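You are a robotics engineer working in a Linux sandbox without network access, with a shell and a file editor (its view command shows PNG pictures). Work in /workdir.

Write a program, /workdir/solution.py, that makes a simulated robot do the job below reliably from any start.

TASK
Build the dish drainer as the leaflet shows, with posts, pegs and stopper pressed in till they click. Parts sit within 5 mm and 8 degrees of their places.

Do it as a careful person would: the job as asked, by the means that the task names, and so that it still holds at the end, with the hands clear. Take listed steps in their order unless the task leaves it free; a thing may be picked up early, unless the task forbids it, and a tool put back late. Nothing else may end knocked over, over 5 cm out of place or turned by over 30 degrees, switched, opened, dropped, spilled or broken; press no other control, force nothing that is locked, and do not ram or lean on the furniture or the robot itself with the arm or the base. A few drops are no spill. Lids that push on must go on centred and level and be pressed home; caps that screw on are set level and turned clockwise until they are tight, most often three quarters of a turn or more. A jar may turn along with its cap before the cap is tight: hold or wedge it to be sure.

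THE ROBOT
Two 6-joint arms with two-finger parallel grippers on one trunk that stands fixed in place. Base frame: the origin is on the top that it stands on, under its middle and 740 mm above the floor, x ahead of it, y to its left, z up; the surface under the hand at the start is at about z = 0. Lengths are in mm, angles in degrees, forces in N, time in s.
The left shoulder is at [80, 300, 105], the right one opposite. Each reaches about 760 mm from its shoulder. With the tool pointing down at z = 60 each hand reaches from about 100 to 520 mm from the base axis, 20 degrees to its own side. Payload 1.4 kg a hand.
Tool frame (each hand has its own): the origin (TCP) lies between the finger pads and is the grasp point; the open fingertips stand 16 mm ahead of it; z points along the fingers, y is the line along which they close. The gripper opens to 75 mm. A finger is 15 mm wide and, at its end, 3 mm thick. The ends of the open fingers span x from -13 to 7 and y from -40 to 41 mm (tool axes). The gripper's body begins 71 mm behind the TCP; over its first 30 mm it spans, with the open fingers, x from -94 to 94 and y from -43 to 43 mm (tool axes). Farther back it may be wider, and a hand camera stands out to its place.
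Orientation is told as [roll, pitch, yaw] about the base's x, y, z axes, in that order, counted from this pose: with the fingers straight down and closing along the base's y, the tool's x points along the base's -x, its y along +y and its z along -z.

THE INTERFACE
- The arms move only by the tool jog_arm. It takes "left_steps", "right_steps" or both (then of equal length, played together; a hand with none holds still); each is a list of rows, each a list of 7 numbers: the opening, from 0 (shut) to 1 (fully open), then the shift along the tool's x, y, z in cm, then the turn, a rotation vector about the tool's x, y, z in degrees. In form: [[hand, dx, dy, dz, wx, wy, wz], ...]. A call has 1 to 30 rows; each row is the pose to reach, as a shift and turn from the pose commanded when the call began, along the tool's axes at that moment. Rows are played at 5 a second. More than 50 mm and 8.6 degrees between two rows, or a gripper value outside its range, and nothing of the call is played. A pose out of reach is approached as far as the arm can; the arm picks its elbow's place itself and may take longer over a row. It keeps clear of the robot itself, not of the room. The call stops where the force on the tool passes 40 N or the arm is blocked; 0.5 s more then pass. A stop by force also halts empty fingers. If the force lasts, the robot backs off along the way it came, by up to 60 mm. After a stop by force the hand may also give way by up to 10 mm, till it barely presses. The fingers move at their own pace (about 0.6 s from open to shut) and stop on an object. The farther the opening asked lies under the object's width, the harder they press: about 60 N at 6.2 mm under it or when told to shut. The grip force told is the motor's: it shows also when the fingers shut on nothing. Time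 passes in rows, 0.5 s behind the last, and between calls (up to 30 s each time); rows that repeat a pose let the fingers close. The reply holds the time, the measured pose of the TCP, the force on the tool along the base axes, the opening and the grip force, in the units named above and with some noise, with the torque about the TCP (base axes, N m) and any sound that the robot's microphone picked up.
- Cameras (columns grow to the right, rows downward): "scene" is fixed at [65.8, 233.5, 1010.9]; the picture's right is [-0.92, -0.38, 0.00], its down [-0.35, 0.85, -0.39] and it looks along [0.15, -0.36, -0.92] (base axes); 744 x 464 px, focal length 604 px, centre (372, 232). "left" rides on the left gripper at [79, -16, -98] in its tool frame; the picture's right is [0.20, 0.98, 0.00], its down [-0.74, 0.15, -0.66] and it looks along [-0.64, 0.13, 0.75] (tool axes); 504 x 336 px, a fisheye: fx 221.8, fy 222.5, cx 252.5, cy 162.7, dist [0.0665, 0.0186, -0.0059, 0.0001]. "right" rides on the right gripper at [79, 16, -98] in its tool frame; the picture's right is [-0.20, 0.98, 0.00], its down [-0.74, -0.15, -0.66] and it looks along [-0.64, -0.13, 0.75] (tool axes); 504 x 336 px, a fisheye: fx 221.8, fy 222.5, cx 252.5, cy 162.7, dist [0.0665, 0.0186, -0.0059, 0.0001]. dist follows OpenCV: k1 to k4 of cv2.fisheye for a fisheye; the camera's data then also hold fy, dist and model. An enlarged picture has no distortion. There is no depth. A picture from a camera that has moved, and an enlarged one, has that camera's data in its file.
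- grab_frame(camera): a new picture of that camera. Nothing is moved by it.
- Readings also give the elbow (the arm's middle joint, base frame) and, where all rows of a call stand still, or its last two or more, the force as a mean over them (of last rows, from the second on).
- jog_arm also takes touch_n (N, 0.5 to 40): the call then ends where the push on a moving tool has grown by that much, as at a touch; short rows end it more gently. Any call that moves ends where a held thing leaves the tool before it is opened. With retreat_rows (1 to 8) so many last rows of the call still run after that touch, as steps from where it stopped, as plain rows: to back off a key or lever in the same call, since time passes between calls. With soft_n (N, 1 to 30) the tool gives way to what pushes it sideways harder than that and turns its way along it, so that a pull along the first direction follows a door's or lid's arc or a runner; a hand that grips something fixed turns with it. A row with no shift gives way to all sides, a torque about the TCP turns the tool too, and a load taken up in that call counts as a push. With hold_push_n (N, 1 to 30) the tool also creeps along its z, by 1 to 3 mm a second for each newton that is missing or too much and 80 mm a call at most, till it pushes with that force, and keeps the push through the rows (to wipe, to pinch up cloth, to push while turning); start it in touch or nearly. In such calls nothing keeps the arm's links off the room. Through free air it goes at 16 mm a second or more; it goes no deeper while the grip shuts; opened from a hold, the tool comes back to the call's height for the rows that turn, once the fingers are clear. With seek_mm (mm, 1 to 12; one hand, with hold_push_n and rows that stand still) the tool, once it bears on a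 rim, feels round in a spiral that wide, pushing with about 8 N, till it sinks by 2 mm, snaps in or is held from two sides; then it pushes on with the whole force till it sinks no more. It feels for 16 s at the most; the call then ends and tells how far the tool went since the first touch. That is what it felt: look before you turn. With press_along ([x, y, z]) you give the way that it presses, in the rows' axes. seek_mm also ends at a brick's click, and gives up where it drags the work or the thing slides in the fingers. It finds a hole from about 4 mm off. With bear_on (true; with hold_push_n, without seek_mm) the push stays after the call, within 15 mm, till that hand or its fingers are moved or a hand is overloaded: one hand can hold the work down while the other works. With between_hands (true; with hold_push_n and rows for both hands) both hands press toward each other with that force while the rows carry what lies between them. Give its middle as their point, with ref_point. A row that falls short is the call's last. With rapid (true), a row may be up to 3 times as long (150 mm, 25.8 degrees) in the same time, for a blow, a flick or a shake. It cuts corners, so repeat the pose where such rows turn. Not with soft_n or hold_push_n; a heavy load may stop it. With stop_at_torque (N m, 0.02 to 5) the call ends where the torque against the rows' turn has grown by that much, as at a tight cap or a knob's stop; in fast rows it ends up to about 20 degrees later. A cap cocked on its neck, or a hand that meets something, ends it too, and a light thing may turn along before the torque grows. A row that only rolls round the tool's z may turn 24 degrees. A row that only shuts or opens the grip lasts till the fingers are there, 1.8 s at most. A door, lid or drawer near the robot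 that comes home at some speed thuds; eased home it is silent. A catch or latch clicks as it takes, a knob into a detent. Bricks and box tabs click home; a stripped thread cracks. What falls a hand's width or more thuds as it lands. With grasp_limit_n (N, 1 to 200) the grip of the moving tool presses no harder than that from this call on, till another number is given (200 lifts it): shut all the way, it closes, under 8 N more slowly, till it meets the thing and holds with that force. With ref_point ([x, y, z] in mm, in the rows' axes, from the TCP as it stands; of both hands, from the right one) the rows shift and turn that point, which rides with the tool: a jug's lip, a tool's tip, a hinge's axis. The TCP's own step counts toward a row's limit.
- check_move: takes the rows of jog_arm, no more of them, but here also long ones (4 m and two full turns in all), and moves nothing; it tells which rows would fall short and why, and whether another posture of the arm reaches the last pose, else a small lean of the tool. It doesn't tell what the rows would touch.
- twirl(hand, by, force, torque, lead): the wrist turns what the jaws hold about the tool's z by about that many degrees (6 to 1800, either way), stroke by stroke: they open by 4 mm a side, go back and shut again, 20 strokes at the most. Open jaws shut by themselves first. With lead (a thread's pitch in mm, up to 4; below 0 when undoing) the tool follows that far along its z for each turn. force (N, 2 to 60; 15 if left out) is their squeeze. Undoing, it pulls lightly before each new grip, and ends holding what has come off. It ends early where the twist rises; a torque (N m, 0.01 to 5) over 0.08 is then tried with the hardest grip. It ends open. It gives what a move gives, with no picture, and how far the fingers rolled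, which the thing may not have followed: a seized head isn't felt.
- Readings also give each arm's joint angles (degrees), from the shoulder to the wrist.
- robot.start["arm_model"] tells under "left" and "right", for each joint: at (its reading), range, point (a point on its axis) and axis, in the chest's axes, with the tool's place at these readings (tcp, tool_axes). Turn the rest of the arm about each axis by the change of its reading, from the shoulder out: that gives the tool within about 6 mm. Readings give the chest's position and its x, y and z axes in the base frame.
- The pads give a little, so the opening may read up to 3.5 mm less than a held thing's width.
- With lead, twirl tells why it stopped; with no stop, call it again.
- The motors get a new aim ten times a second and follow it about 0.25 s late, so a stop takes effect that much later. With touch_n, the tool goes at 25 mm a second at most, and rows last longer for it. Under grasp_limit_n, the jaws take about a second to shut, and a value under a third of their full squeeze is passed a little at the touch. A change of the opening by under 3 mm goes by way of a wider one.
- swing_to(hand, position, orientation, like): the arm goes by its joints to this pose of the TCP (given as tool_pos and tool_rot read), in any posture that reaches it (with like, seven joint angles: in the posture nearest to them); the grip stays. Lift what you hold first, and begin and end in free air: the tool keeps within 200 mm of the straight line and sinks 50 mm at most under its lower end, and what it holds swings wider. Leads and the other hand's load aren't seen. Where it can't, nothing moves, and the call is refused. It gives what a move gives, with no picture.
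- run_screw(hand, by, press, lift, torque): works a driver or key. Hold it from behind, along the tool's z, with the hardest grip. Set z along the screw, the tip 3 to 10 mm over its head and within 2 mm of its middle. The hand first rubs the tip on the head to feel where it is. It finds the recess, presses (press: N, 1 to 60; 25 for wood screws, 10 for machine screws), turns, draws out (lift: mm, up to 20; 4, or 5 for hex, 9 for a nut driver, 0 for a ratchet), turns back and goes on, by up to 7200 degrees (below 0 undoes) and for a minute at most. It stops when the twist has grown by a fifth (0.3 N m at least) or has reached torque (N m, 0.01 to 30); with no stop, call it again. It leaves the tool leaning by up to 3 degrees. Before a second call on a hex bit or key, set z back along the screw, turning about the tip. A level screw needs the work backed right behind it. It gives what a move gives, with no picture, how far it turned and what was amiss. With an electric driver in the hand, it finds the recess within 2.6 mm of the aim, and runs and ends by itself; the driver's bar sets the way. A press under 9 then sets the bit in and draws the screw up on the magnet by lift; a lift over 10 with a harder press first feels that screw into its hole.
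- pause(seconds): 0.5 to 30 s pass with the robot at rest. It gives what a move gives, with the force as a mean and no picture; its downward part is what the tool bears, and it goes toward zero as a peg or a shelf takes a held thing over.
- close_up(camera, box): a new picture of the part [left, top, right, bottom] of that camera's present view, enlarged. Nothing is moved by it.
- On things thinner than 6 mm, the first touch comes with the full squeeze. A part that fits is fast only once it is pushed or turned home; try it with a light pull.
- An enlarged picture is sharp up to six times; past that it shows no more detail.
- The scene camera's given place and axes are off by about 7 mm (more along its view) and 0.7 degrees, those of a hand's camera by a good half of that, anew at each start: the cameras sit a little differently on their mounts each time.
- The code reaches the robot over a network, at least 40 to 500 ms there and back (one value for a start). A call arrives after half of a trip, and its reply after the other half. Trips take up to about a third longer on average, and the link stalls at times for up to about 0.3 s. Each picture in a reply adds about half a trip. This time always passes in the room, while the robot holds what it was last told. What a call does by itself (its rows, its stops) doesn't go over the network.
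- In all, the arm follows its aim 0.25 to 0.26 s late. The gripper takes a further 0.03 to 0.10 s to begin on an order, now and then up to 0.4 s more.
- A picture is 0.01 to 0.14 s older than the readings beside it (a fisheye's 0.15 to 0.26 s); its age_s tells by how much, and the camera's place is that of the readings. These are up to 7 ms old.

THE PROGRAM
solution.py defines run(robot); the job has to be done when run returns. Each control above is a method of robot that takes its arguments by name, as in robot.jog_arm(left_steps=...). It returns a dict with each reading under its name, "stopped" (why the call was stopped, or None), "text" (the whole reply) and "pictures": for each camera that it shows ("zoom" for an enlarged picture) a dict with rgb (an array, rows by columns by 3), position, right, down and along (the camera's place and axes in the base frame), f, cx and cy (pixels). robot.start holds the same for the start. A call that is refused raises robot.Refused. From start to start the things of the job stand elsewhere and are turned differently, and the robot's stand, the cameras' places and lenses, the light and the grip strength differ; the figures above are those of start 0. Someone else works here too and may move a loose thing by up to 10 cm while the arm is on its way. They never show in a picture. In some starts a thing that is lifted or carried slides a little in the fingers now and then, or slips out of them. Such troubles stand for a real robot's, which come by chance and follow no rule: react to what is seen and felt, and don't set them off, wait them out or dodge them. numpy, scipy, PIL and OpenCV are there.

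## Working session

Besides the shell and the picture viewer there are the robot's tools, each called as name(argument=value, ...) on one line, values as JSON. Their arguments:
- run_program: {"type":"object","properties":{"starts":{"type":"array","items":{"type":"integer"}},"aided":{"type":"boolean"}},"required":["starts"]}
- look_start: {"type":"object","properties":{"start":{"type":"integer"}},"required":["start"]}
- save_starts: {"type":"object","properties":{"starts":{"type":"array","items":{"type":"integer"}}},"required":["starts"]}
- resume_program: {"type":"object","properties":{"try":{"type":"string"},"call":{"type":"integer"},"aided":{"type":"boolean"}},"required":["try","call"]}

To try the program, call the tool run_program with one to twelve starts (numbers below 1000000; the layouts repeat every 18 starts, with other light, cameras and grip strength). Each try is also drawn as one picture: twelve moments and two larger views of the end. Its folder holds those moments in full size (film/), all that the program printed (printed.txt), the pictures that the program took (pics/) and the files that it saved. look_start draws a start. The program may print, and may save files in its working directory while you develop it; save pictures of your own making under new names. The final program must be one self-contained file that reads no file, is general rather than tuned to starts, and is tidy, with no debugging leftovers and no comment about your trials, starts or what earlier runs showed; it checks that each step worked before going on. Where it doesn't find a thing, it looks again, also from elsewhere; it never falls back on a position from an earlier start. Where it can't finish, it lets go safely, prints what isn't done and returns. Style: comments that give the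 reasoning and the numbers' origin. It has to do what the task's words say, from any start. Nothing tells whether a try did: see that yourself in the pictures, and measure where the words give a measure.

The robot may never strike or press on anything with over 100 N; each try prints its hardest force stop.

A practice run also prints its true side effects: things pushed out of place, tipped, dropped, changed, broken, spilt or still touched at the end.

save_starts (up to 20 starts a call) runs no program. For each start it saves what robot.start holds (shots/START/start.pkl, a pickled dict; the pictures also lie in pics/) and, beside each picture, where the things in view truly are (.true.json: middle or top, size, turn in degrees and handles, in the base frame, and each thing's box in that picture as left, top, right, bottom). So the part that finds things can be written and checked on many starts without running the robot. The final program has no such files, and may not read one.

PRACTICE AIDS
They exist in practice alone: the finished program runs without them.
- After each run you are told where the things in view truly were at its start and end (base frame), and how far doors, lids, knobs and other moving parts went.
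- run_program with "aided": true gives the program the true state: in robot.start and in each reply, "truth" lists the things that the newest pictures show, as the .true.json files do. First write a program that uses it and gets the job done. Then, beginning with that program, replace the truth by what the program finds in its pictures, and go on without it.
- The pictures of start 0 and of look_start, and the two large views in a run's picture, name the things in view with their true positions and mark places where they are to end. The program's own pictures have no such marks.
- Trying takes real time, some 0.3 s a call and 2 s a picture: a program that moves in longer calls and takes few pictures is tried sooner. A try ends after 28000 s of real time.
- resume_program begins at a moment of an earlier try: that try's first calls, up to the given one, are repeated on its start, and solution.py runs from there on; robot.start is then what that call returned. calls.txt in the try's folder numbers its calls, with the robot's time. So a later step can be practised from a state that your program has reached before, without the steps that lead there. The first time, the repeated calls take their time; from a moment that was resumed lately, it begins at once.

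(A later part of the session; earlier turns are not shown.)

```bash
cd /workdir; cat src/c_parts.py src/d_arm.py
```

```text
# ---------------------------------------------------------------- the kit
# All sizes are in mm, measured in close-ups. A part's origin is the middle of its foot, z is up.
# On the tray, x runs along its length towards the cups.

TRAY_TOP = 21.0   # top of the sockets and of the two hole strips
TRAY_CORNERS = [(sx * 143.0, sy * 83.0) for sx in (1, -1) for sy in (1, -1)]
TRAY_BOSSES = [(51.0, y) for y in (48.0, 0.0, -48.0)]
TRAY_SLOTS = [-118.0 + 27.0 * i for i in range(6)]
TRAY_POCKETS = [(104.0, 34.0), (104.0, -34.0)]
LEG = 40.0        # half the distance between a hoop's legs
PLUG = 14.0       # length of the plug under a post, a peg or the stopper
SHOULDER = 61.0   # height of a seated post's shoulder, which carries the rails
PIN_TOP = 92.0
RAIL = 14.0       # a rail's height; it is 18 wide
LEAFLET_LEAN = 31.5
HOLDER_PLACES = [flat(-132 + 44 * i, 0, z=7) for i in range(7)]  # one empty hole, four posts, two pegs
RACK_PLACES = [flat(-90 + 36 * i, 0, z=5) for i in range(6)]
# The leaflet's steps 2 to 8. The hoops go in from the right, so that the hand has room on its left.
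SEATS = ([('stopper', flat(*TRAY_BOSSES[1], z=7))]
         + [('hoop', flat(x, 0, z=5)) for x in TRAY_SLOTS[::-1]]
         + [('post', flat(*at, z=7)) for at in TRAY_CORNERS]
         + [('peg', flat(*at, z=7)) for at in TRAY_BOSSES[::2]]
         + [('cup', flat(*at, z=4)) for at in TRAY_POCKETS]
         + [('long rail', flat(0, y, 0, SHOULDER)) for y in (83, -83)]
         + [('short rail', flat(x, 0, 90, SHOULDER + RAIL)) for x in (143, -143)])
# How far each part goes down from where it meets its hole or pin.
DEPTH = {'stopper': PLUG, 'post': PLUG, 'peg': PLUG, 'hoop': 16.0, 'cup': 13.0,
         'long rail': PIN_TOP - SHOULDER, 'short rail': PIN_TOP - SHOULDER - RAIL}
PLUGGED = ('stopper', 'post', 'peg')
RAILS = {'long rail': 308.0, 'short rail': 188.0}  # lengths; the holes are 11 from the ends
# The points that have to find a hole or a pin, and how far off they may be: the hole's mouth less the tip.
TIPS = {kind: np.zeros((1, 3)) for kind in PLUGGED}
TIPS.update({'hoop': np.array([[0, LEG, 0], [0, -LEG, 0]]), 'cup': np.array([[20, 24, 0], [-20, -24, 0]])})
TIPS.update({kind: np.array([[s * (length / 2 - 11), 0, 0] for s in (1, -1)]) for kind, length in RAILS.items()})
CATCH = {'stopper': 2.5, 'post': 2.5, 'peg': 2.5, 'hoop': 1.7, 'cup': 1.8, 'long rail': 2.3, 'short rail': 2.3}
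# How a part stands in its hole or on its pins: a hoop may lean sideways, a cup may turn a little.
IN_HOLE = {kind: spread((0.4, 0.4, 0.3), (0.7, 0.7, 0)) for kind in PLUGGED}
IN_HOLE.update({'hoop': spread((0.4, 0.35, 0.3), (0.25, 2.5, 0.4)), 'cup': spread((1.2, 1.2, 0.3), (0.4, 0.4, 2))})
IN_HOLE.update({kind: spread((0.6, 0.6, 0.4), (1.0, 0.3, 0.3)) for kind in RAILS})


def lying(height, middle, turn):
    """A part turned over, with the point `middle` up its axis at that height above the origin."""
    return pose((0, 0, height), turn) @ pose((0, 0, -middle))


# The ways in which a part comes to rest after a fall.
FALLEN = {
    'stopper': [lying(9.6, 20, ry(98)), lying(19, 19, ry(180))],
    'post': [lying(8, 42, ry(90))], 'peg': [lying(7.9, 53, ry(91))], 'hoop': [lying(5, 42, ry(90))],
    'cup': [lying(22, 40, ry(88)), lying(26, 40, ry(88) @ rz(90)), lying(40, 40, ry(180))],
    'long rail': [], 'short rail': [],
}


def tray_shape():
    faces = []
    for y in (LEG, -LEG):
        faces.append(oblong(79.5, 9, TRAY_TOP, at=(-50.5, y)))
        faces += [ring(4.5, TRAY_TOP, at=(x, y))[::-1] for x in TRAY_SLOTS]
    for at in TRAY_POCKETS:
        faces += [oblong(24.8, 28.8, 16.9, at=at), oblong(22.25, 26.25, 16.9, at=at)[::-1]]
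    for at in TRAY_CORNERS + TRAY_BOSSES:
        faces += [ring(10.4, TRAY_TOP, at=at), ring(5.95, TRAY_TOP, at=at)[::-1]]
    hull = np.vstack([oblong(155, 95, 0, 11.5), oblong(159.8, 99.9, 16.5, 11.5)])
    return Shape('teal', [hull], [(face, 'teal top') for face in faces], low=True)


def arch(*half):
    """A hoop's centre line from its one half, given as (y, z) pairs."""
    return np.array([(0, y, z) for y, z in half] + [(0, -y, z) for y, z in half[::-1]], float)


def hoop_shape():
    path = arch((LEG, 19), (LEG, 42), (39.8, 54), (37.3, 63), (32.8, 69.2), (28.2, 72.9), (20, 76.6), (10, 77.2))
    a = np.arange(12)[:, None] * np.pi / 6
    rings = [p + 4.95 * (np.cos(a) * [1, 0, 0] + np.sin(a) * np.cross(d, [1, 0, 0]))
             for p, d in zip(path, unit(np.gradient(path, axis=0)))]
    tips = [turned((2.8, 0), (4, 1.5), (4, 19)) + [0, y, 0] for y in (LEG, -LEG)]
    return Shape('white', [np.vstack(rings[i:i + 2]) for i in range(len(rings) - 1)] + tips)


def rail_shape(length):
    holes = [ring(4.85, RAIL, at=(s * (length / 2 - 11), 0))[::-1] for s in (1, -1)]
    faces = [oblong(length / 2, 8.9, RAIL)] + holes
    return Shape('white', [block(length / 2, 9, 0, RAIL)], [(face, 'white') for face in faces], outline=False)


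def board_shape(hx, hy, height, radius, holes):
    faces = [oblong(hx, hy, height)] + [ring(radius, height, at=at)[::-1] for at in holes]
    return Shape('wood', [block(hx, hy, 0, height)], [(face, 'wood') for face in faces], outline=False, low=True)


def cup_shape():
    wall = np.vstack([oblong(20.5, 24.5, 0, 4), oblong(22.2, 26.2, 76, 5)])
    rim = np.vstack([oblong(23, 27, 77, 6.5), oblong(23, 27, 78.5, 6.5), oblong(21.5, 25.5, 80, 5)])
    return Shape('pink', [wall, rim], [(oblong(20.6, 24.6, 78.8, 5)[::-1], 'pink top')])


PLUG_PIECE = turned((3.5, 0), (5, 1.5), (5, PLUG))
SHAPES = {
    'tray': tray_shape(),
    'rack': board_shape(106, 53, 20, 4.5, [(T[0, 3], y) for T in RACK_PLACES for y in (LEG, -LEG)]),
    'holder': board_shape(150, 18, 21, 5.5, [T[:2, 3] for T in HOLDER_PLACES]),
    'stopper': Shape('black', [PLUG_PIECE, turned((10, PLUG), (10, 17)), turned((7.5, 17), (7.5, 36), (5.5, 38))]),
    'hoop': hoop_shape(),
    'post': Shape('yellow', [PLUG_PIECE, turned((8.05, PLUG), (8.05, 54)), turned((4.1, 54), (4.1, 82), (2.5, 85))]),
    'peg': Shape('purple', [PLUG_PIECE, turned((8.5, PLUG), (7.1, 99.5), (6, 103), (2.8, 105.8))]),
    'cup': cup_shape(),
    **{kind: rail_shape(length) for kind, length in RAILS.items()},
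    'jar': Shape('blue', [turned((31, 0), (31, 105), (25, 110))]),
    'leaflet': Shape('paper', [block(0.5, 210, 0, 297) @ ry(LEAFLET_LEAN).T], low=True),  # A3
}
# What shows of a part that stands in a hole.
SHAPES.update({'sunk ' + kind: Shape(SHAPES[kind].colour,
                                     [np.maximum(p, [-np.inf, -np.inf, DEPTH[kind]]) for p in SHAPES[kind].pieces],
                                     SHAPES[kind].faces) for kind in PLUGGED + ('hoop', 'cup')})


def finger_pieces(opening):
    """The two fingers in the tool's frame, as the hand camera sees them."""
    tip = np.array([[6.4, -0.1, 14.5], [6.3, 3, 15.6], [-5.4, 0, 14.6], [-5, 3.7, 16]])
    waist = np.array([[6.2, 8, -12], [9.7, 1, -12.1], [-29.4, 0.7, -12.1]])
    root = np.array([[-56.8, 3.1, -58], [6, 27.4, -58], [-10.9, 2, -58], [-58.9, 30, -58]])
    return [(np.vstack(p) + [0, opening / 2, 0]) * [1, side, 1]
            for side in (1, -1) for p in ((tip, waist), (waist, root))]


# For keeping clear of them, things are sets of rounded boxes: (pose, half sizes, radius).

def slab(centre, half, r=0.0, R=None):
    return pose(centre, R), np.array(half, float) - r, r


def rod(a, b, r):
    a, b = np.array(a, float), np.array(b, float)
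    z = unit(b - a)
    x = unit(np.cross(z, [0.3, 0.9, 0.1]))
    return slab((a + b) / 2, [r, r, r + np.linalg.norm(b - a) / 2], r, np.stack([x, np.cross(z, x), z], 1))


def rods(path, r):
    return [rod(a, b, r) for a, b in zip(path, path[1:])]


SOLIDS = {
    'tray': [slab((0, 0, 2), (158, 98, 2))] + [slab((*at, 9), (25, 29, 8)) for at in TRAY_POCKETS]
            + [slab((*at, 11), (10.4, 10.4, 10), 5) for at in TRAY_CORNERS + TRAY_BOSSES]
            + [piece for s in (1, -1) for piece in (slab((s * 157.5, 0, 9), (2.5, 100, 8)),
                                                    slab((0, s * 97.5, 9), (160, 2.5, 8)),
                                                    slab((-50.5, s * LEG, 11), (79.5, 9, 10)))],
    'rack': [slab((0, 0, 10), (106, 53, 10))],
    'holder': [slab((0, 0, 10.5), (150, 18, 10.5))],
    'stopper': [rod((0, 0, 8), (0, 0, 30), 8)],
    'hoop': rods(arch((LEG, 5), (LEG, 57), (33, 70), (20, 77)), 5),
    'post': [rod((0, 0, 8), (0, 0, 48), 8), rod((0, 0, 54), (0, 0, 81), 4)],
    'peg': [rod((0, 0, 8), (0, 0, 98), 8)],
    'cup': [slab((s * 21.5, 0, 40), (1.5, 27, 40), 1.5) for s in (1, -1)]
           + [slab((0, s * 25.5, 40), (23, 1.5, 40), 1.5) for s in (1, -1)],
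    **{kind: [slab((0, 0, 7), (length / 2, 9, 7), 3)] for kind, length in RAILS.items()},
    'jar': [slab((0, 0, 56), (35, 35, 60), 24)],
    'leaflet': [slab(ry(LEAFLET_LEAN) @ [20, 0, 150], (22, 212, 150), 0, ry(LEAFLET_LEAN))],
}


# ---------------------------------------------------------------- the arms' build
# Lengths and limits follow from robot.start["arm_model"]. The six angles (base, shoulder, elbow,
# wrist pitch, wrist roll, spin) are counted from the pose in which all links point straight up.

BASES = {'left': np.array([60.0, 300, 0]), 'right': np.array([60.0, -300, 0])}
SHOULDER_AT, UPPER, FORE, WRIST = (20.0, 0.0, 105.0), 264.0, 252.3, 73.7
TOOL_AT = np.array([44.0, 0.0, 166.3])
CHAIN = [((0, 0, 0), 2), (SHOULDER_AT, 1), ((0, 0, UPPER), 1), ((0, 0, FORE), 1), ((0, 0, WRIST), 0), ((0, 0, 0), 2)]
JOINT_LOW = np.radians([-148, -88, 12, -74, -88, -118])   # the elbow stays short of straight
JOINT_HIGH = np.radians([148, 118, 161, 101.8, 88, 118])


def links(base, q):
    """Frames of the six joints and of the tool, for one set of angles or a stack of them."""
    T, frames = pose(base), []
    for k, (step, axis) in enumerate(CHAIN):
        turn = np.tile(pose(step), q.shape[:-1] + (1, 1))
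        i, j = (axis + 1) % 3, (axis + 2) % 3
        turn[..., i, i] = turn[..., j, j] = np.cos(q[..., k])
        turn[..., j, i] = np.sin(q[..., k])
        turn[..., i, j] = -turn[..., j, i]
        T = T @ turn
        frames.append(T)
    return frames + [T @ pose(TOOL_AT)]


def angles(base, T):
    """The angles that put the tool at T (or a stack of poses). Out of reach, the elbow's is 0."""
    R = T[..., :3, :3]
    W = T[..., :3, 3] - R @ TOOL_AT - base
    heading = np.arctan2(W[..., 1], W[..., 0])
    c, s = np.cos(heading)[..., None], np.sin(heading)[..., None]
    ahead, side = c * R[..., 0, :] + s * R[..., 1, :], c * R[..., 1, :] - s * R[..., 0, :]
    pitch = np.arctan2(ahead[..., 2], R[..., 2, 2]) % (2 * np.pi)
    r = np.hypot(W[..., 0], W[..., 1]) - WRIST * np.sin(pitch) - SHOULDER_AT[0]
    z = W[..., 2] - WRIST * np.cos(pitch) - SHOULDER_AT[2]
    elbow = np.arccos(np.clip((r * r + z * z - UPPER ** 2 - FORE ** 2) / (2 * UPPER * FORE), -1, 1))
    shoulder = np.arctan2(r, z) - np.arctan2(FORE * np.sin(elbow), UPPER + FORE * np.cos(elbow))
    return np.stack([heading, shoulder, elbow, pitch - shoulder - elbow,
                     -np.arcsin(np.clip(side[..., 2], -1, 1)), np.arctan2(side[..., 0], side[..., 1])], -1)


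def leeway(q):
    """Degrees to the nearest joint limit."""
    return np.degrees(np.minimum(q - JOINT_LOW, JOINT_HIGH - q).min(-1))


def joint_rates(base, q, point):
    """Velocity of a point on the tool and the tool's turn, per joint: 6 by 6, in base axes."""
    frames = links(base, q)
    axes = np.array([frames[k][:3, axis] for k, (_, axis) in enumerate(CHAIN)])
    return np.vstack([np.cross(axes, point - np.array([F[:3, 3] for F in frames[:6]])).T, axes.T])


def finger_balls(opening):
    """The fingers as balls (x, y, z, radius) in the tool's frame; they slant back and thicken upward."""
    balls = []
    for z in (14, 9, 3, -4, -12, -21, -32, -44, -57):
        back, front, thick = (np.interp(z, (-58, -12, 16), v) for v in ((-59, -29, -5), (6, 10, 6), (29, 8, 3.5)))
        r = thick / 2
        for x in np.linspace(back + r, front - r, max(int((front - back) / max(1.3 * thick, 5)), 2) + 1):
            balls += [(x, side * (opening / 2 + r), z, r) for side in (1, -1)]
    return np.array(balls)


def palm_balls(opening, side):
    """The gripper's body with its slides, the stick and the camera, and the motor behind them."""
    wide = max(43.0, opening / 2 + 42) - 14
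    return np.array([(x, y, -84, 18) for x in (-76, -44, -10) for y in np.linspace(-wide, wide, 5)]
                    + [(x, -side * 16, -108, 15) for x in (10, 35, 60)] + [(84, -side * 16, -102, 24)]
                    + [(-44, 0, z, 38) for z in (-118, -155)])


# Balls along the links, each in the frame of the joint that carries it.
LINK_BALLS = {1: [(0, 0, z, 42) for z in (40, 85, 130, 175, 220)],
              2: [(0, 0, 0, 52), (-45, 0, 45, 50)] + [(-50 + 10 * k, 0, 95 + 38 * k, 40) for k in range(4)],
              3: [(0, 0, 0, 44), (-45, 0, 25, 35), (-40, 0, 74, 38), (-72, 0, 74, 34)]}


def carried(T, balls):
    """Balls given in the frame T, or in each of a stack of frames."""
    balls = np.asarray(balls, float)
    centres = balls[:, :3] @ np.swapaxes(T[..., :3, :3], -1, -2) + T[..., None, :3, 3]
    return np.concatenate([centres, np.broadcast_to(balls[:, 3:], centres.shape[:-1] + (1,))], -1)


def part_balls(kind):
    balls = []
    for T, half, r in SOLIDS[kind]:
        axes = [np.linspace(-h, h, int(2 * h / max(2 * r, 20)) + 2) if h > 0 else [0] for h in half]
        balls += [(*p, r) for p in apply(T, np.stack(np.meshgrid(*axes), -1).reshape(-1, 3))]
    return np.array(balls)


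# The arms' feet with their plates, and the mast between them.
FEET = {name: [slab(b + [0, 0, 3], (36, 100, 3)), slab(b + [0, 0, 35], (40, 40, 35), 10),
               rod(b + [0, 0, 70], b + [0, 0, 100], 52)] for name, b in BASES.items()}
MAST = [rod((0, 0, 0), (0, 0, 30), 52), rod((0, 0, 60), (0, 0, 90), 36), rod((0, 0, 90), (-155, 0, 550), 24),
        slab((-130, 0, 650), (80, 80, 80), 40)]
```

```bash
cd /workdir; cat src/e_world.py
```

```text
# ---------------------------------------------------------------- what is known
# The joints' readings are off by degrees and the cameras by millimetres, while the holes leave
# about 2 mm. So one Kalman filter holds all unknowns (each arm's errors, the cameras' mounts,
# every thing's pose), and each picture corrects them together.

class Belief:
    def __init__(self):
        self.x, self.P = np.zeros(0), np.zeros((0, 0))

    def add(self, cov, mean=0.0):
        """New unknowns; returns their indices."""
        own = len(self.x) + np.arange(len(cov))
        self.x, self.P = np.r_[self.x, mean + np.zeros(len(cov))], block_diag(self.P, cov)
        return own

    def fade(self, own, keep, cov):
        """Keeps a share of what is known about these unknowns and adds doubt."""
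        self.x[own] *= keep
        self.P[own] *= np.reshape(keep, (-1, 1))
        self.P[:, own] *= keep
        self.P[np.ix_(own, own)] += cov

    def slope(self, model, used, x):
        """The pose that `model` gives for x, and how it moves with each of the unknowns used."""
        T, J = model(x), np.zeros((6, len(x)))
        for i in used:
            y = x.copy()
            y[i] += 1e-5
            J[:, i] = twist(T, model(y)) / 1e-5
        return T, J

    def update(self, model, used, fit):
        """Takes in a fit of the pose that `model` predicts; iterated, as first guesses are far off."""
        # Lens and shape models are good to about 0.15 mm and 0.05 degrees, however many edges match.
        thin = np.linalg.inv(np.eye(6) + fit.info @ spread(0.15, 0.05))
        info, pull, x = thin @ fit.info, thin @ fit.pull, self.x
        for _ in range(4):
            T, J = self.slope(model, used, x)
            gain = self.P @ J.T @ np.linalg.inv(np.eye(6) + info @ J @ self.P @ J.T)
            last, x = x, self.x + gain @ (pull - info @ (twist(fit.T, T) + J @ (self.x - x)))
            if np.abs(J @ (x - last) * [1, 1, 1, 200, 200, 200]).max() < 1.0:
                break
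        P = self.P - gain @ info @ J @ self.P
        self.x, self.P = x, (P + P.T) / 2


class Thing:
    """Sits at `local` in its parent's frame (the base frame without one), nudged by six unknowns."""

    def __init__(self, belief, kind, parent=None, local=None, cov=np.eye(6)):
        self.belief, self.kind = belief, kind
        self.own = belief.add(cov)
        self.parent, self.local = parent, local
        self.hint = 0.0, None  # while it is sought: how likely a place is, and the place
        self.last = None       # its pose when it was lost; from then on it may lie in any way

    def put(self, parent, local, cov):
        self.parent, self.local = parent, local
        self.belief.fade(self.own, 0.0, 0.0)
        self.loosen(cov)

    def loosen(self, cov):
        """Adds doubt. A round part's spin can't be seen and doesn't matter, so it is held still."""
        free = np.r_[np.ones(5), self.kind not in PLUGGED]
        self.belief.fade(self.own, 1.0, cov * np.outer(free, free))

    def lose(self):
        self.last = self.pose()
        self.hint = 1.0, apply(self.last, np.vstack(self.shape.pieces)).mean(0) * [1, 1, 0]
        self.parent, self.local = None, None

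    @property
    def shape(self):
        return SHAPES.get('sunk ' + self.kind if isinstance(self.parent, Thing) else '', SHAPES[self.kind])

    @property
    def known(self):
        return self.local is not None and (not isinstance(self.parent, Thing) or self.parent.known)

    def relative(self, x=None):
        return nudged(self.local, (self.belief.x if x is None else x)[self.own])

    def pose(self, x=None):
        return self.relative(x) if self.parent is None else self.parent.pose(x) @ self.relative(x)

    def unknowns(self):
        return self.own if self.parent is None else np.r_[self.own, self.parent.unknowns()]


class Place:
    """Where a part may be left: at `seat` in the frame of what has a hole for it, or on the table."""

    def __init__(self, parent, seat):
        self.parent, self.seat = parent, seat

    def pose(self):
        return self.seat if self.parent is None else self.parent.pose() @ self.seat

    def depth(self, kind):
        return 0.0 if self.parent is None else DEPTH[kind]


def level(cov, T):
    """A covariance meant for an upright thing, for one that lies as T."""
    return moved_to(cov, pose(R=T[:3, :3].T))


class Arm:
    """An arm's readings and its errors. True angles = read angles + offset + sag + play + slack."""

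    # Degrees, as hand pictures of the tray show them. Sag is per 100 mm of the hand's lever; play
    # counts against the last motion; slack is what is left over and changes with every move.
    OFFSET = [1.0, 1.0, 1.2, 2.0, 2.0, 2.0]
    SAG, SAG_DOUBT = [0, 0.05, 0.05, 0.8, 0.9, 0.2], [0.01, 0.15, 0.25, 0.4, 0.4, 0.3]
    PLAY, PLAY_DOUBT = [-0.13, 0, 0, -0.03, -0.08, -0.05], [0.06, 0.03, 0.03, 0.05, 0.05, 0.04]
    SLACK = [0.08, 0.04, 0.04, 0.07, 0.07, 0.09]

    def __init__(self, belief, name, start):
        self.belief, self.name, self.base = belief, name, BASES[name]
        self.side = np.sign(self.base[1])
        doubts = np.radians(self.OFFSET + self.SAG_DOUBT + self.PLAY_DOUBT + self.SLACK)
        self.own = belief.add(np.diag(doubts ** 2), np.radians([0] * 6 + self.SAG + self.PLAY + [0] * 6))
        self.way = np.zeros(6)  # -1 to 1: on which side each joint's play is taken up
        self.read = read_pose(start, name)
        self.q = angles(self.base, self.read)
        self.lever = self.levers(self.q)
        self.opening = start[name + '_grip_width']
        mount = inv(self.read) @ View.placed(start['pictures'][name])
        self.camera = Thing(belief, 'camera', self, mount, spread(3.0, 0.4))
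        self.held = None

    def levers(self, q):
        frames = links(self.base, q)
        weight_at = frames[6][..., :3, 3] - 120 * frames[6][..., :3, 2]
        return np.stack([np.cross(F[..., :3, axis], weight_at - F[..., :3, 3])[..., 2]
                         for F, (_, axis) in zip(frames, CHAIN)], -1) / -100

    def error(self, lever, way, x=None):
        offset, sag, play, slack = (self.belief.x if x is None else x)[self.own].reshape(4, 6)
        return offset + sag * lever + play * way + slack

    def true_angles(self, x=None):
        return self.q + self.error(self.lever, self.way, x)

    def reading_for(self, q, way=0.0):
        """What the joints read when they truly stand at q."""
        return q - self.error(self.levers(q - self.belief.x[self.own[:6]]), way)

    def pose(self, x=None):
        return links(self.base, self.true_angles(x))[6]

    def unknowns(self):
        return self.own

    def pass_through(self, q):
        travel = np.degrees(np.abs(q - self.q))
        self.way = np.clip(self.way + np.degrees(q - self.q) / 0.15, -1, 1)
        keep = np.exp(-travel / 3)
        self.belief.fade(self.own[18:], keep, np.diag(np.radians(self.SLACK) ** 2 * (1 - keep ** 2)))
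        # The offsets themselves differ a little from posture to posture.
        self.belief.fade(self.own[:6], 1.0, np.diag(np.radians(0.06) ** 2 * travel / 60))
        self.q = q

    def absorb(self, read):
        self.read = read
        self.pass_through(angles(self.base, read))
        self.lever = self.levers(self.q)

    def balls(self, q, opening):
        """The hand's balls and the links' balls at true angles q."""
        frames = links(self.base, q)
        hand = carried(frames[6], np.vstack([finger_balls(opening), palm_balls(opening, self.side)]))
        return hand, np.concatenate([carried(frames[k], b) for k, b in LINK_BALLS.items()], -2)


class Shot:
    """A picture, its camera, and where the robot itself is in the way. Good until that camera moves."""

    def __init__(self, world, name, pic, whole=None):
        self.name, self.pic, self.view = name, pic, View(pic, whole and whole.view.gain)
        self.arm = world.arms.get(name)
        self.camera = self.arm.camera if self.arm else world.scene
        self.aim = inv(whole.view.given) @ self.view.given if whole else np.eye(4)
        mask = np.zeros((self.view.h, self.view.w), np.uint8)
        back = inv(self.pose())
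        for arm in world.arms.values():
            hand, limbs = arm.balls(arm.true_angles(), arm.opening)
            if arm is self.arm:
                fingers = Shape('black', finger_pieces(arm.opening) + [block(48, 75, -100, -62, at=(-42, 0))])
                for _, _, uv in silhouettes(self.view, fingers, back @ arm.pose()):
                    cv2.fillPoly(mask, [uv], 1, shift=4)
                    cv2.polylines(mask, [uv], True, 1, int(self.view.f[0] / 60), shift=4)
            balls = carried(back, limbs[:6] if arm is self.arm else np.vstack([hand, limbs]))
            balls = balls[balls[:, 2] > balls[:, 3]]
            far = balls[:, 2] if self.view.dist is None else np.linalg.norm(balls[:, :3], axis=1)
            radii = self.view.f[0] * (balls[:, 3] + 4) / far
            for uv, r in zip(np.clip(self.view.project(balls[:, :3]), -4000, 4000), radii):
                cv2.circle(mask, (int(uv[0]), int(uv[1])), int(r + 1), 1, -1)
        self.blocked = mask > 0

    def fill_from(self, earlier):
        """Fills in what the arms hide now from an earlier picture of the same fixed camera."""
        now, then = (np.minimum(cv2.distanceTransform((~s.blocked).astype(np.uint8), cv2.DIST_L2, 3), 30)
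                     for s in (self, earlier))
        both = (now >= 30) & (then >= 30)
        old = earlier.view.rgb * self.view.rgb[both].mean(0) / earlier.view.rgb[both].mean(0)
        share = cv2.blur((then > now).astype(np.float32), (5, 5))[..., None]
        rgb = np.clip(share * old + (1 - share) * self.view.rgb, 0, 255).astype(np.uint8)
        self.view, self.blocked = View({**self.pic, 'rgb': rgb}), self.blocked & earlier.blocked
        return self

    def pose(self, x=None):
        return self.camera.pose(x) @ self.aim

    def pixels(self, points):
        return self.view.project(apply(inv(self.pose()), points))

    def shows(self, points):
        """Which points lie in the picture, with no arm in front."""
        uv = self.pixels(points)
        ahead = apply(inv(self.pose()), points)[..., 2] > 10
        px = np.clip(uv, 0, [self.view.w - 1, self.view.h - 1]).astype(int)
        return ahead & self.view.inside(uv) & ~self.blocked[px[..., 1], px[..., 0]]

    def on_level(self, uv, z):
        """Where the rays through these pixels meet the height z."""
        C = self.pose()
        d = self.view.rays(uv) @ C[:3, :3].T
        return C[:3, 3] + d * ((z - C[2, 3]) / np.minimum(d[..., 2:], -0.05))


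KIT = {'tray': 1, 'leaflet': 1, 'holder': 1, 'rack': 1, 'long rail': 2, 'short rail': 2, 'cup': 2, 'stopper': 1,
       'hoop': 6, 'post': 4, 'peg': 2}


class World:
    def __init__(self, start):
        self.belief = Belief()
        self.arms = {name: Arm(self.belief, name, start) for name in BASES}
        self.scene = Thing(self.belief, 'camera', None, View.placed(start['pictures']['scene']), spread((6, 6, 9), 0.7))
        self.things = [Thing(self.belief, kind) for kind, count in KIT.items() for _ in range(count)]
        self.tray, self.leaflet, self.holder, self.rack = self.things[:4]
        for part, place in zip(self.all('post') + self.all('peg'), HOLDER_PLACES[1:]):
            part.put(self.holder, place, IN_HOLE[part.kind])
        for part, place in zip(self.all('hoop'), RACK_PLACES):
            part.put(self.rack, place, IN_HOLE[part.kind])
        self.jars, self.wall = [], None

    def all(self, kind):
        return [t for t in self.things if t.kind == kind]

    def known(self):
        return [t for t in self.things if t.known]

    def loose(self):
        """The things that stand on the table by themselves, or are to be sought there."""
        return [t for t in self.things if t.parent is None]

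    def standing_in(self, thing):
        return [t for t in self.things if t.parent is thing]

    def holes_for(self, part):
        """The places in the rack or the holder that fit this part and are free."""
        board, seats = {'hoop': (self.rack, RACK_PLACES), **dict.fromkeys(PLUGGED, (self.holder, HOLDER_PLACES))
                        }.get(part.kind, (None, []))
        taken = [t.local for t in self.standing_in(board) if t is not part and t.known]
        return [Place(board, seat) for seat in seats if board.known and all(gap(seat, T)[0] > 10 for T in taken)]

    def occupant(self, seat):
        """The part that sits at that place of the tray, or None."""
        return next((t for t in self.standing_in(self.tray) if gap(t.local, seat)[0] < 1), None)

    def left_edge(self):
        """Where the neighbouring kit begins."""
        return min([jar[1] for jar in self.jars] + [570]) + 30

    def absorb(self, reply):
        for name, arm in self.arms.items():
            arm.absorb(read_pose(reply, name))
            arm.opening = reply[name + '_grip_width']

    def hiding(self, shot, T, size, but=()):
        """Silhouettes of the things that may hide or border something of that size at camera-frame pose T."""
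        back, layers = inv(shot.pose()), []
        for other in self.known():
            S = back @ other.pose()
            apart = math.acos(min(float(unit(S[:3, 3]) @ unit(T[:3, 3])), 1.0))
            reach = size / np.linalg.norm(T[:3, 3]) + extent(other.shape) / np.linalg.norm(S[:3, 3])
            if other not in but and other.kind != 'leaflet' and apart < reach:
                layers.append((other.shape.colour, silhouettes(shot.view, other.shape, S)))
        return layers

    def match(self, shot, thing, extra=0.0, along=(), cov=None):
        """Fits a thing, and the things `along` with it, near where it is believed to be."""
        prior, J = self.belief.slope(*self.model(shot, thing), self.belief.x)
        body = Body(thing.shape, *[(t.shape, inv(thing.pose()) @ t.pose()) for t in along])
        others = self.hiding(shot, prior, extent(thing.shape), [thing, *along])
        if cov is None:
            cov = J @ self.belief.P @ J.T + spread(0.2, 0.1) + extra
        return locate(shot.view, body, prior, cov, others, shot.blocked)

    @staticmethod
    def model(shot, thing):
        return (lambda x: inv(shot.pose(x)) @ thing.pose(x)), np.union1d(shot.camera.unknowns(), thing.unknowns())

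    def accept(self, shot, thing, fit):
        self.belief.update(*self.model(shot, thing), fit)

    def calibrate(self, shot):
        """The fingers' outline tells how the camera sits on the hand."""
        arm = shot.arm
        prior, J = self.belief.slope(*self.model(shot, arm), self.belief.x)
        below = np.zeros_like(shot.blocked)
        below[int(0.68 * shot.view.h):] = True  # there the fingers merge with the gripper's body
        fit = locate(shot.view, Body(Shape('black', finger_pieces(arm.opening))), prior,
                     J @ self.belief.P @ J.T, (), below)
        if fit.share > 0.5:
            self.accept(shot, arm, fit)
        return fit


def extent(shape):
    return max(float(np.linalg.norm(piece, axis=1).max()) for piece in shape.pieces)
```

```bash
cd /workdir; cat src/f_find.py src/h_hand.py
```

```text
# ---------------------------------------------------------------- finding things
# A picture is laid flat onto the table, where a thing's footprint is sought by its colour. Each
# such guess then has to pass a fit of the thing's edges.

CELL = 3.0
GRID = np.stack(np.meshgrid(np.arange(-150, 750, CELL), np.arange(-900, 650, CELL), indexing='ij'), -1)
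ON_TABLE = spread((40, 40, 0.2), (0.1, 0.1, 20))
ANYHOW = spread((40, 40, 10), (10, 10, 20))
LEAST_SHARE = {'leaflet': 0.5, 'rack': 0.45, 'holder': 0.42, 'long rail': 0.75, 'short rail': 0.75}


def from_above(shot, image, z):
    """The image laid onto the level z; 0 where that level isn't seen, or only at a flat angle."""
    points = np.dstack([GRID, np.full(GRID.shape[:2], float(z))])
    steep = unit(points - shot.pose()[:3, 3])[..., 2] < -0.3
    return look_up(image.astype(np.float32), shot.pixels(points)) * (shot.shows(points) & steep)


def unexplained(world, shot, colour=None):
    """The pixels that neither the robot nor a known thing (of that colour, if one is given) accounts for."""
    mask = shot.blocked.astype(np.uint8)
    back = inv(shot.pose())
    robot = Shape('black', [apply(T, block(h[0] + r, h[1] + r, -h[2] - r, h[2] + r))
                            for T, h, r in FEET['left'] + FEET['right'] + MAST[1:]] + [turned((52, 0), (52, 40))])
    shapes = [(t.shape, t.pose()) for t in world.known() if colour is None or t.shape.colour in (colour, 'paper')]
    shapes += [(SHAPES['jar'], flat(x, y)) for x, y, _ in world.jars]
    for shape, T in shapes + [(robot, np.eye(4))]:
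        for _, _, uv in silhouettes(shot.view, shape, back @ T):
            cv2.fillPoly(mask, [uv], 1, shift=4)
            cv2.polylines(mask, [uv], True, 1, 3, shift=4)
    return mask == 0


def colour_from_above(world, shot, colour, z, free):
    top = from_above(shot, shot.view.colour(colour) * free, z) * (GRID[..., 1] < world.left_edge())
    if colour == 'white':  # the table may shine as brightly, so only brighter than its surroundings counts
        light = from_above(shot, shot.view.img.min(-1), z)
        around = cv2.medianBlur(np.clip(light * 100, 0, 255).astype(np.uint8), 27) / 100
        top *= soft(light / np.maximum(around, 0.4), 1.05, 1.3)
    return top.astype(np.float32)


def footprints(top, shape, rest=np.eye(4), most=3, span=180):
    """Poses at which the shape, resting so and seen from above, fills with the score in `top` and its border doesn't."""
    corners = [apply(rest, piece)[:, :2] for piece in shape.pieces]
    reach = int(max(np.linalg.norm(c, axis=1).max() for c in corners)) + 14
    plan = np.zeros((2 * reach + 1, 2 * reach + 1), np.uint8)  # 1 mm a pixel
    for c in corners:
        cv2.fillPoly(plan, [cv2.convexHull(np.round(c + reach).astype(np.int32))], 1)
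    outside = cv2.distanceTransform(1 - plan, cv2.DIST_L2, 3) - cv2.distanceTransform(plan, cv2.DIST_L2, 3)
    n = int(reach / CELL)
    cells = np.stack(np.meshgrid(*[np.arange(-n, n + 1) * CELL] * 2, indexing='ij'), -1)
    best, best_yaw = np.zeros(top.shape, np.float32), np.zeros(top.shape)
    # From one turn to the next, the far ends move by a third of the shape's thickness.
    for yaw in np.arange(0, span, np.clip(math.degrees(-0.65 * outside.min() / reach), 2, 6)):
        out = look_up(outside, cells @ rz(yaw)[:2, :2] + reach)
        inner, border = soft(out, 1, -2), soft(out, 1, 4) * soft(out, 12, 9)
        score = cv2.filter2D(top, -1, (inner / inner.sum() - 0.6 * border / border.sum()).astype(np.float32),
                             borderType=cv2.BORDER_CONSTANT)
        best_yaw[score > best] = yaw
        best = np.maximum(best, score)
    found, box = [], np.abs(np.vstack(corners)).max(0) + [0, 9]
    while len(found) < most and best.max() > 0.25:
        at = np.unravel_index(best.argmax(), best.shape)
        found.append(flat(*GRID[at], best_yaw[at]))
        best[(np.abs((GRID - GRID[at]) @ found[-1][:2, :2]) < box).all(-1)] = 0
    return found


def patches(shot, score, z, least, most):
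    """Middles, on the level z, of the patches whose area as seen (mm²) lies between the bounds."""
    count, _, stats, middles = cv2.connectedComponentsWithStats((score > 0.5).astype(np.uint8))
    found = []
    for k in 1 + np.argsort(-stats[1:, cv2.CC_STAT_AREA])[:60]:
        p = shot.on_level(middles[k], z)
        area = stats[k, cv2.CC_STAT_AREA] * (np.linalg.norm(p - shot.pose()[:3, 3]) / shot.view.f[0]) ** 2
        if least < area < most and -130 < p[0] < 720 and -900 < p[1] < 650:
            found.append(p)
    return found


def standing_poses(world, shot, kind, free):
    """Where this picture suggests a thing of that kind, standing on the table as it was laid out."""
    view, shape = shot.view, SHAPES[kind]
    if kind == 'leaflet':  # it stands behind the tray
        return [flat(world.tray.pose()[0, 3] + 135, world.tray.pose()[1, 3] + y) for y in (-120, -40, 40, 120)]
    if kind == 'cup':
        return [flat(p[0], p[1], yaw) for p in patches(shot, view.colour('pink') * free, 45, 900, 16000)[:2]
                for yaw in range(0, 180, 30)]
    if kind == 'stopper':
        return [flat(p[0], p[1]) for p in patches(shot, view.colour('black') * free, 22, 170, 1000)
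                if (world.wall or -900) + 5 < p[1] < world.left_edge()][:8]
    if kind in RAILS:
        return footprints(colour_from_above(world, shot, 'white', RAIL, free), shape)
    if kind == 'rack':  # the hoops cut the wood into stripes
        top = cv2.morphologyEx(colour_from_above(world, shot, 'wood', 25, free), cv2.MORPH_CLOSE, np.ones((7, 7), np.uint8))
        return [T @ flat(x, 0) for T in footprints(top, shape, most=1) for x in (0, -30, 30)]
    if kind in ('tray', 'holder'):
        colours, z = (['teal'], 12) if kind == 'tray' else (['wood', 'yellow', 'purple'], 21)
        top = sum(colour_from_above(world, shot, colour, z, free) for colour in colours)
        return [T @ flat(0, 0, turn) for T in footprints(top, shape, most=2) for turn in (0, 180)]
    return []


def fallen_poses(world, shot, kind, free):
    """Where this picture suggests a part of that kind that has toppled."""
    found = []
    for rest in FALLEN.get(kind, []):
        height = apply(rest, np.vstack(SHAPES[kind].pieces))[:, 2].max()
        top = colour_from_above(world, shot, SHAPES[kind].colour, 0.6 * height, free)
        found += [T @ flat(0, 0, turn) @ rest for T in footprints(top, SHAPES[kind], rest, 2, 360) for turn in (0, 180)]
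    return found


def whole(world, shot, thing, T):
    """Whether enough of the thing is in sight at pose T to tell it from look-alikes."""
    if thing.kind in RAILS:  # rails differ only in length: both holes must show, and white all between
        hole = TIPS[thing.kind][0, 0]
        points = apply(T, [[(x, 0, RAIL) for x in (-hole, *np.linspace(10 - hole, hole - 10, 40), hole)]])
        light = look_up(shot.view.img.min(-1), shot.pixels(points))[0]
        dips = sorted([light[0] / light[2], light[-1] / light[-3]])  # a far hole is blurred and paler
        return bool(shot.shows(points).all() and dips[0] < 0.8 and dips[1] < 0.9
                    and (np.abs(np.diff(np.log(light[1:-1] + 0.05))) < 0.15).all())
    for part in world.standing_in(thing):  # a row of like parts also fits when it is off by one
        S = inv(shot.pose()) @ T @ part.relative()
        fit = refine(shot.view, Body(part.shape), S, S, spread(0.6, 1.5), (), shot.blocked, (2, 2))
        if fit.share < 0.2 and thing is not world.tray:
            return False
    corners = np.vstack(thing.shape.pieces)
    return shot.shows(apply(T, corners)).mean() > {'leaflet': 0.2, 'tray': 0.45}.get(thing.kind, 0.7)


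def search(world, shot, thing):
    """Looks for a thing whose place isn't known. A likely one that is partly hidden is noted as a hint."""
    kind, along, best = thing.kind, world.standing_in(thing), None
    astray = thing.last is not None and kind in FALLEN
    free = unexplained(world, shot, thing.shape.colour if astray else None)
    flat_doubt = spread((30, 50, 3), (0.7, 1, 2)) if kind == 'leaflet' else spread((7, 7, 4), (0.7, 0.7, 6))
    poses = standing_poses(world, shot, kind, free) + (fallen_poses(world, shot, kind, free) if astray else [])
    tries = [(T, flat_doubt, ON_TABLE, 1.0) for T in poses]
    if astray:  # it may also be where it was, or rest on other things; on the table is likelier
        eye = shot.pose()[:3, 3]
        lifted = [pose((eye - T[:3, 3]) * 14 / eye[2]) @ T for T in poses]
        tries += [(T, spread((7, 7, 8), (9, 9, 8)), ANYHOW, 0.8) for T in [thing.last] + lifted]
    for T, doubt, cov, favour in tries:
        thing.put(None, T, 0 * cov)
        fit = world.match(shot, thing, along=along, cov=level(doubt, T))
        there = shot.pose() @ fit.T
        taken = any(t is not thing and t.known and gap(t.pose(), there)[0] < 15 for t in world.all(kind))
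        likely = fit.share > LEAST_SHARE.get(kind, 0.6) and fit.count >= 9 and not taken
        good = likely and whole(world, shot, thing, there)
        merit = favour * fit.count * fit.share ** 2
        if fit.share > 0.4: log('  try', kind, T[:3, 3], T[:3, 2], '->', there[:3, 3], round(yaw_of(there)), round(fit.share, 2), fit.count, favour, good)  # dbg
        if likely and not good and merit > thing.hint[0]:
            thing.hint = merit, there[:3, 3]
        if good and (best is None or merit > best[0]):
            if cov is ON_TABLE:  # it stays flat on the table, whatever the camera's error makes of it
                turn = yaw_of(there @ inv(T))
                there = flat(*there[:2, 3], turn, T[2, 3]) @ pose(R=T[:3, :3])
            best = merit, fit, there, cov
            if fit.share > 0.85 and not astray and kind not in ('cup', 'leaflet'):
                break
    thing.local = None
    if best is not None:
        _, fit, there, cov = best
        thing.put(None, there, level(cov, there))
        if kind != 'leaflet':  # only an obstacle, and not measured well enough to correct a camera
            world.accept(shot, thing, fit)
    return thing.known


def find_jars(world, shot):
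    """The neighbouring kit's jars, by their blue lids (50 across, 110 up)."""
    for p in patches(shot, shot.view.colour('blue') * ~shot.blocked, 105, 1300, 6000):
        if p[0] < 600 and unit(p - shot.pose()[:3, 3])[2] < -0.5:
            world.jars = [jar for jar in world.jars if np.linalg.norm(jar - p) > 50] + [p]


def find_wall(world, shot):
    """The table ends at a wall on the right, along x. The wall is yellower than the table."""
    img = shot.view.img
    seen = from_above(shot, unexplained(world, shot) & (np.ptp(img, axis=-1) < 0.25 * img.max(-1)), 0) > 0.99
    warmth = from_above(shot, (img[..., 1] - img[..., 2]) / (img[..., 1] + 0.05), 0)
    rows = (GRID[:, 0, 0] > -60) & (GRID[:, 0, 0] < 600)
    both = (seen[:, :-6] & seen[:, 6:])[rows]
    step = (np.clip(warmth[:, :-6] - warmth[:, 6:], -0.05, 0.05)[rows] * both).sum(0) / (both.sum(0) + 30)
    y = GRID[0, 3:-3, 1]
    step[y > BASES['right'][1] - 110] = 0
    log('  wall', y[step.argmax()], step.max().round(3), both.sum(0)[step.argmax()])  # dbg
    if step.max() > 0.012:
        top = (np.abs(y - y[step.argmax()]) < 20) & (step > 0.7 * step.max())
        world.wall = float(y[top].mean())


# ---------------------------------------------------------------- moving a hand

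class Trouble(Exception):
    """A step didn't work; the text says why."""


class Hand:
    """Drives one arm to true poses, making up for its errors and for the friction in its joints."""

    RUN_UP = np.radians([0.5, 0.35, 0.5, 0.8, 0.9, 1.2])  # more than each joint's friction and play

    def __init__(self, robot, world, name):
        self.robot, self.world, self.name, self.arm = robot, world, name, world.arms[name]
        self.command = self.arm.read   # rows count from the commanded pose, so it is kept track of
        self.grip, self.grasp = 75.0, None
        # A joint comes to rest short of its command by bias + way * band; both are learnt on the way.
        self.way, self.bias = np.zeros(6), np.zeros(6)
        self.band = np.radians([0.12, 0.2, 0.25, 0.4, 0.38, 0.6])
        self.reply = robot.start

    def call(self, control, **args):
        self.reply = getattr(self.robot, control)(**args)
        self.world.absorb(self.reply)
        return self.reply

    def force(self):
        return np.array(self.reply[self.name + '_ft_force'])

    def play(self, poses, **options):
        """Plays commanded poses as rows; returns why the robot stopped, or None."""
        for k in range(0, len(poses), 30):
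            steps = [inv(self.command) @ T for T in poses[k:k + 30]]
            rows = [[self.grip / 75, *(D[:3, 3] / 10), *np.degrees(rotvec(D))] for D in steps]
            reply = self.call('jog_arm', **{self.name + '_steps': np.array(rows).tolist()}, **options)
            stopped = reply['stopped'] or ('out of reach' if 'out of reach' in reply['text'] else None)
            self.command = poses[k + len(steps) - 1]
            if stopped and not options:
                log('  STOP', brief(reply['text']))  # dbg
                self.anchor()
            self.check_load()
            if stopped:
                return stopped
        return None

    def check_load(self):
        """Shut fingers that have lost their part close by its width."""
        part = self.arm.held
        if part and self.grip == 0 and self.arm.opening < max(self.grasp.width - 6, 0.6):
            self.arm.held = None
            part.lose()
            raise Trouble('the %s slipped out of the fingers' % part.kind)

    def anchor(self):
        """After a push or a stop the commanded pose is unknown; a swing on the spot sets it anew."""
        T = self.arm.read
        try:
            self.call('swing_to', hand=self.name, position=T[:3, 3].tolist(),
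                      orientation=Rotation.from_matrix(T[:3, :3] @ DOWN).as_euler('xyz', degrees=True).tolist(),
                      like=list(self.reply[self.name + '_joint angles']))
        except self.robot.Refused as why:
            log('  swing refused', why)  # dbg
        self.command = T

    def follow(self, path, rest=4):
        """Goes through true postures, one a row, and comes to rest at the last."""
        arm, poses, goals = self.arm, [], []
        last, moved = arm.true_angles(), np.zeros(6, bool)
        for q in path:
            going = np.abs(q - last) > math.radians(0.03)
            self.way, last, moved = np.where(going, np.sign(q - last), self.way), np.where(going, q, last), moved | going
            goals.append(arm.reading_for(q, self.way))
            aim = goals[-1] + self.bias + self.way * self.band
            T = links(arm.base, aim)[6]
            before = poses[-1] if poses else self.command
            shift, turn = gap(before, T)
            n = int(max(shift / 45, turn / 8)) + 1  # a row may be 50 mm and 8.6 degrees
            poses += [blend(before, T, (k + 1) / n) for k in range(n)]
        if len(goals) > 2:
            arm.pass_through(goals[len(goals) // 2])
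            arm.pass_through(goals[-1] - self.way * math.radians(0.3) * moved)
        stopped = self.play(poses + poses[-1:] * rest)
        if stopped:
            raise Trouble(stopped)
        if rest >= 4 and np.linalg.norm(self.force()) < 5:  # in touch, the lag tells nothing about friction
            surprise = np.clip(goals[-1] - arm.q, -0.01, 0.01) * moved
            self.bias += 0.35 * surprise
            self.band = np.clip(self.band + 0.2 * self.way * surprise, 0.0005, 0.025)
        if rest >= 4: log('   lag', np.degrees(goals[-1] - arm.q), self.way * moved, 'band', np.degrees(self.band), 'bias', np.degrees(self.bias), self.force())  # dbg

    def straight(self, A, B, step):
        """True postures along the straight line from A to B, both included."""
        shift, turn = gap(A, B)
        n = int(max(shift, 3 * turn) / step) + 1
        path = angles(self.arm.base, np.array([blend(A, B, k / n) for k in range(n + 1)]))
        if leeway(self.arm.reading_for(path[1:])).min() < -3:
            raise Trouble('out of reach')
        return path

    def line(self, T, step=10.0, rest=4):
        self.follow(self.straight(self.arm.pose(), T, step)[1:], rest)

    def approach(self, A, B, step=8.0):
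        """Goes to A and on to B. Friction holds a joint short of its aim, so each gets a run-up from a known side."""
        path = self.straight(A, B, min(step, 0.6 * gap(A, B)[0]))
        travel = path[-1] - path[0]
        way = np.where(travel < -0.25 * self.RUN_UP, -1, 1)
        path[:2] -= np.outer([1, 0.5], way * np.maximum(self.RUN_UP - way * travel, 0))
        self.follow([*self.straight(self.arm.pose(), A, 12)[1:-1], path[0], *path])

    def rise(self, height):
        """Lifts the hand to that height by the shoulder, which works from any posture."""
        q, T = self.arm.true_angles(), self.arm.pose()
        turn = (height - T[2, 3]) / np.linalg.norm((T[:3, 3] - self.arm.base)[:2])
        if turn > 0:
            self.follow(np.linspace(q, q - np.eye(6)[1] * turn, int((height - T[2, 3]) / 15) + 2)[1:], rest=0)

    def load(self):
        part = self.arm.held
        return None if part is None else carried(part.relative(), part_balls(part.kind))

    def travel(self, goal, rest=4):
        """Moves to the true posture `goal` round all that is in the way, more slowly where it is tight."""
        arm = self.arm
        legs = Room(self.world, arm).route(arm.true_angles(), goal, max(self.grip, arm.opening), self.load())
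        if legs is None:
            raise Trouble('no free way for the %s arm' % self.name)
        path = []
        for q, gaps in legs:
            T = links(arm.base, q)[6]
            pace = np.clip(0.9 * np.array([gaps[max(k - 6, 0):k + 8].min() for k in range(len(q))]), 10, 36)
            rows = [max(d / v, a / 7, 60 * np.abs(b).max() / 8)
                    for (d, a), v, b in zip(map(gap, T, T[1:]), pace, np.diff(q, axis=0))]
            clock = np.r_[0, np.cumsum(rows)]
            ticks = np.linspace(0, clock[-1], int(clock[-1]) + 2)[1:]
            path += list(np.stack([np.interp(ticks, clock, q[:, j]) for j in range(6)], 1))
            path += path[-1:] * (2 if gaps[-1] < FAR else 0)  # the arm trails its command and would cut the corner
        self.follow(path, rest)

    def push(self, force, rows=10, **options):
        """Presses truly straight down with that force; tells whether a click was heard."""
        arm = self.arm
        lower = arm.reading_for(angles(arm.base, raised(arm.pose(), -12)), arm.way)
        down = unit(self.command[:3, :3].T @ (links(arm.base, lower)[6] - arm.read)[:3, 3])
        self.play([self.command] * rows, hold_push_n=force, press_along=down.tolist(), **options)
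        return 'snap' in self.reply['text'] or 'click' in self.reply['text']

    def fingers(self, opening):
        self.grip = opening
        self.play([self.command] * 2)
```

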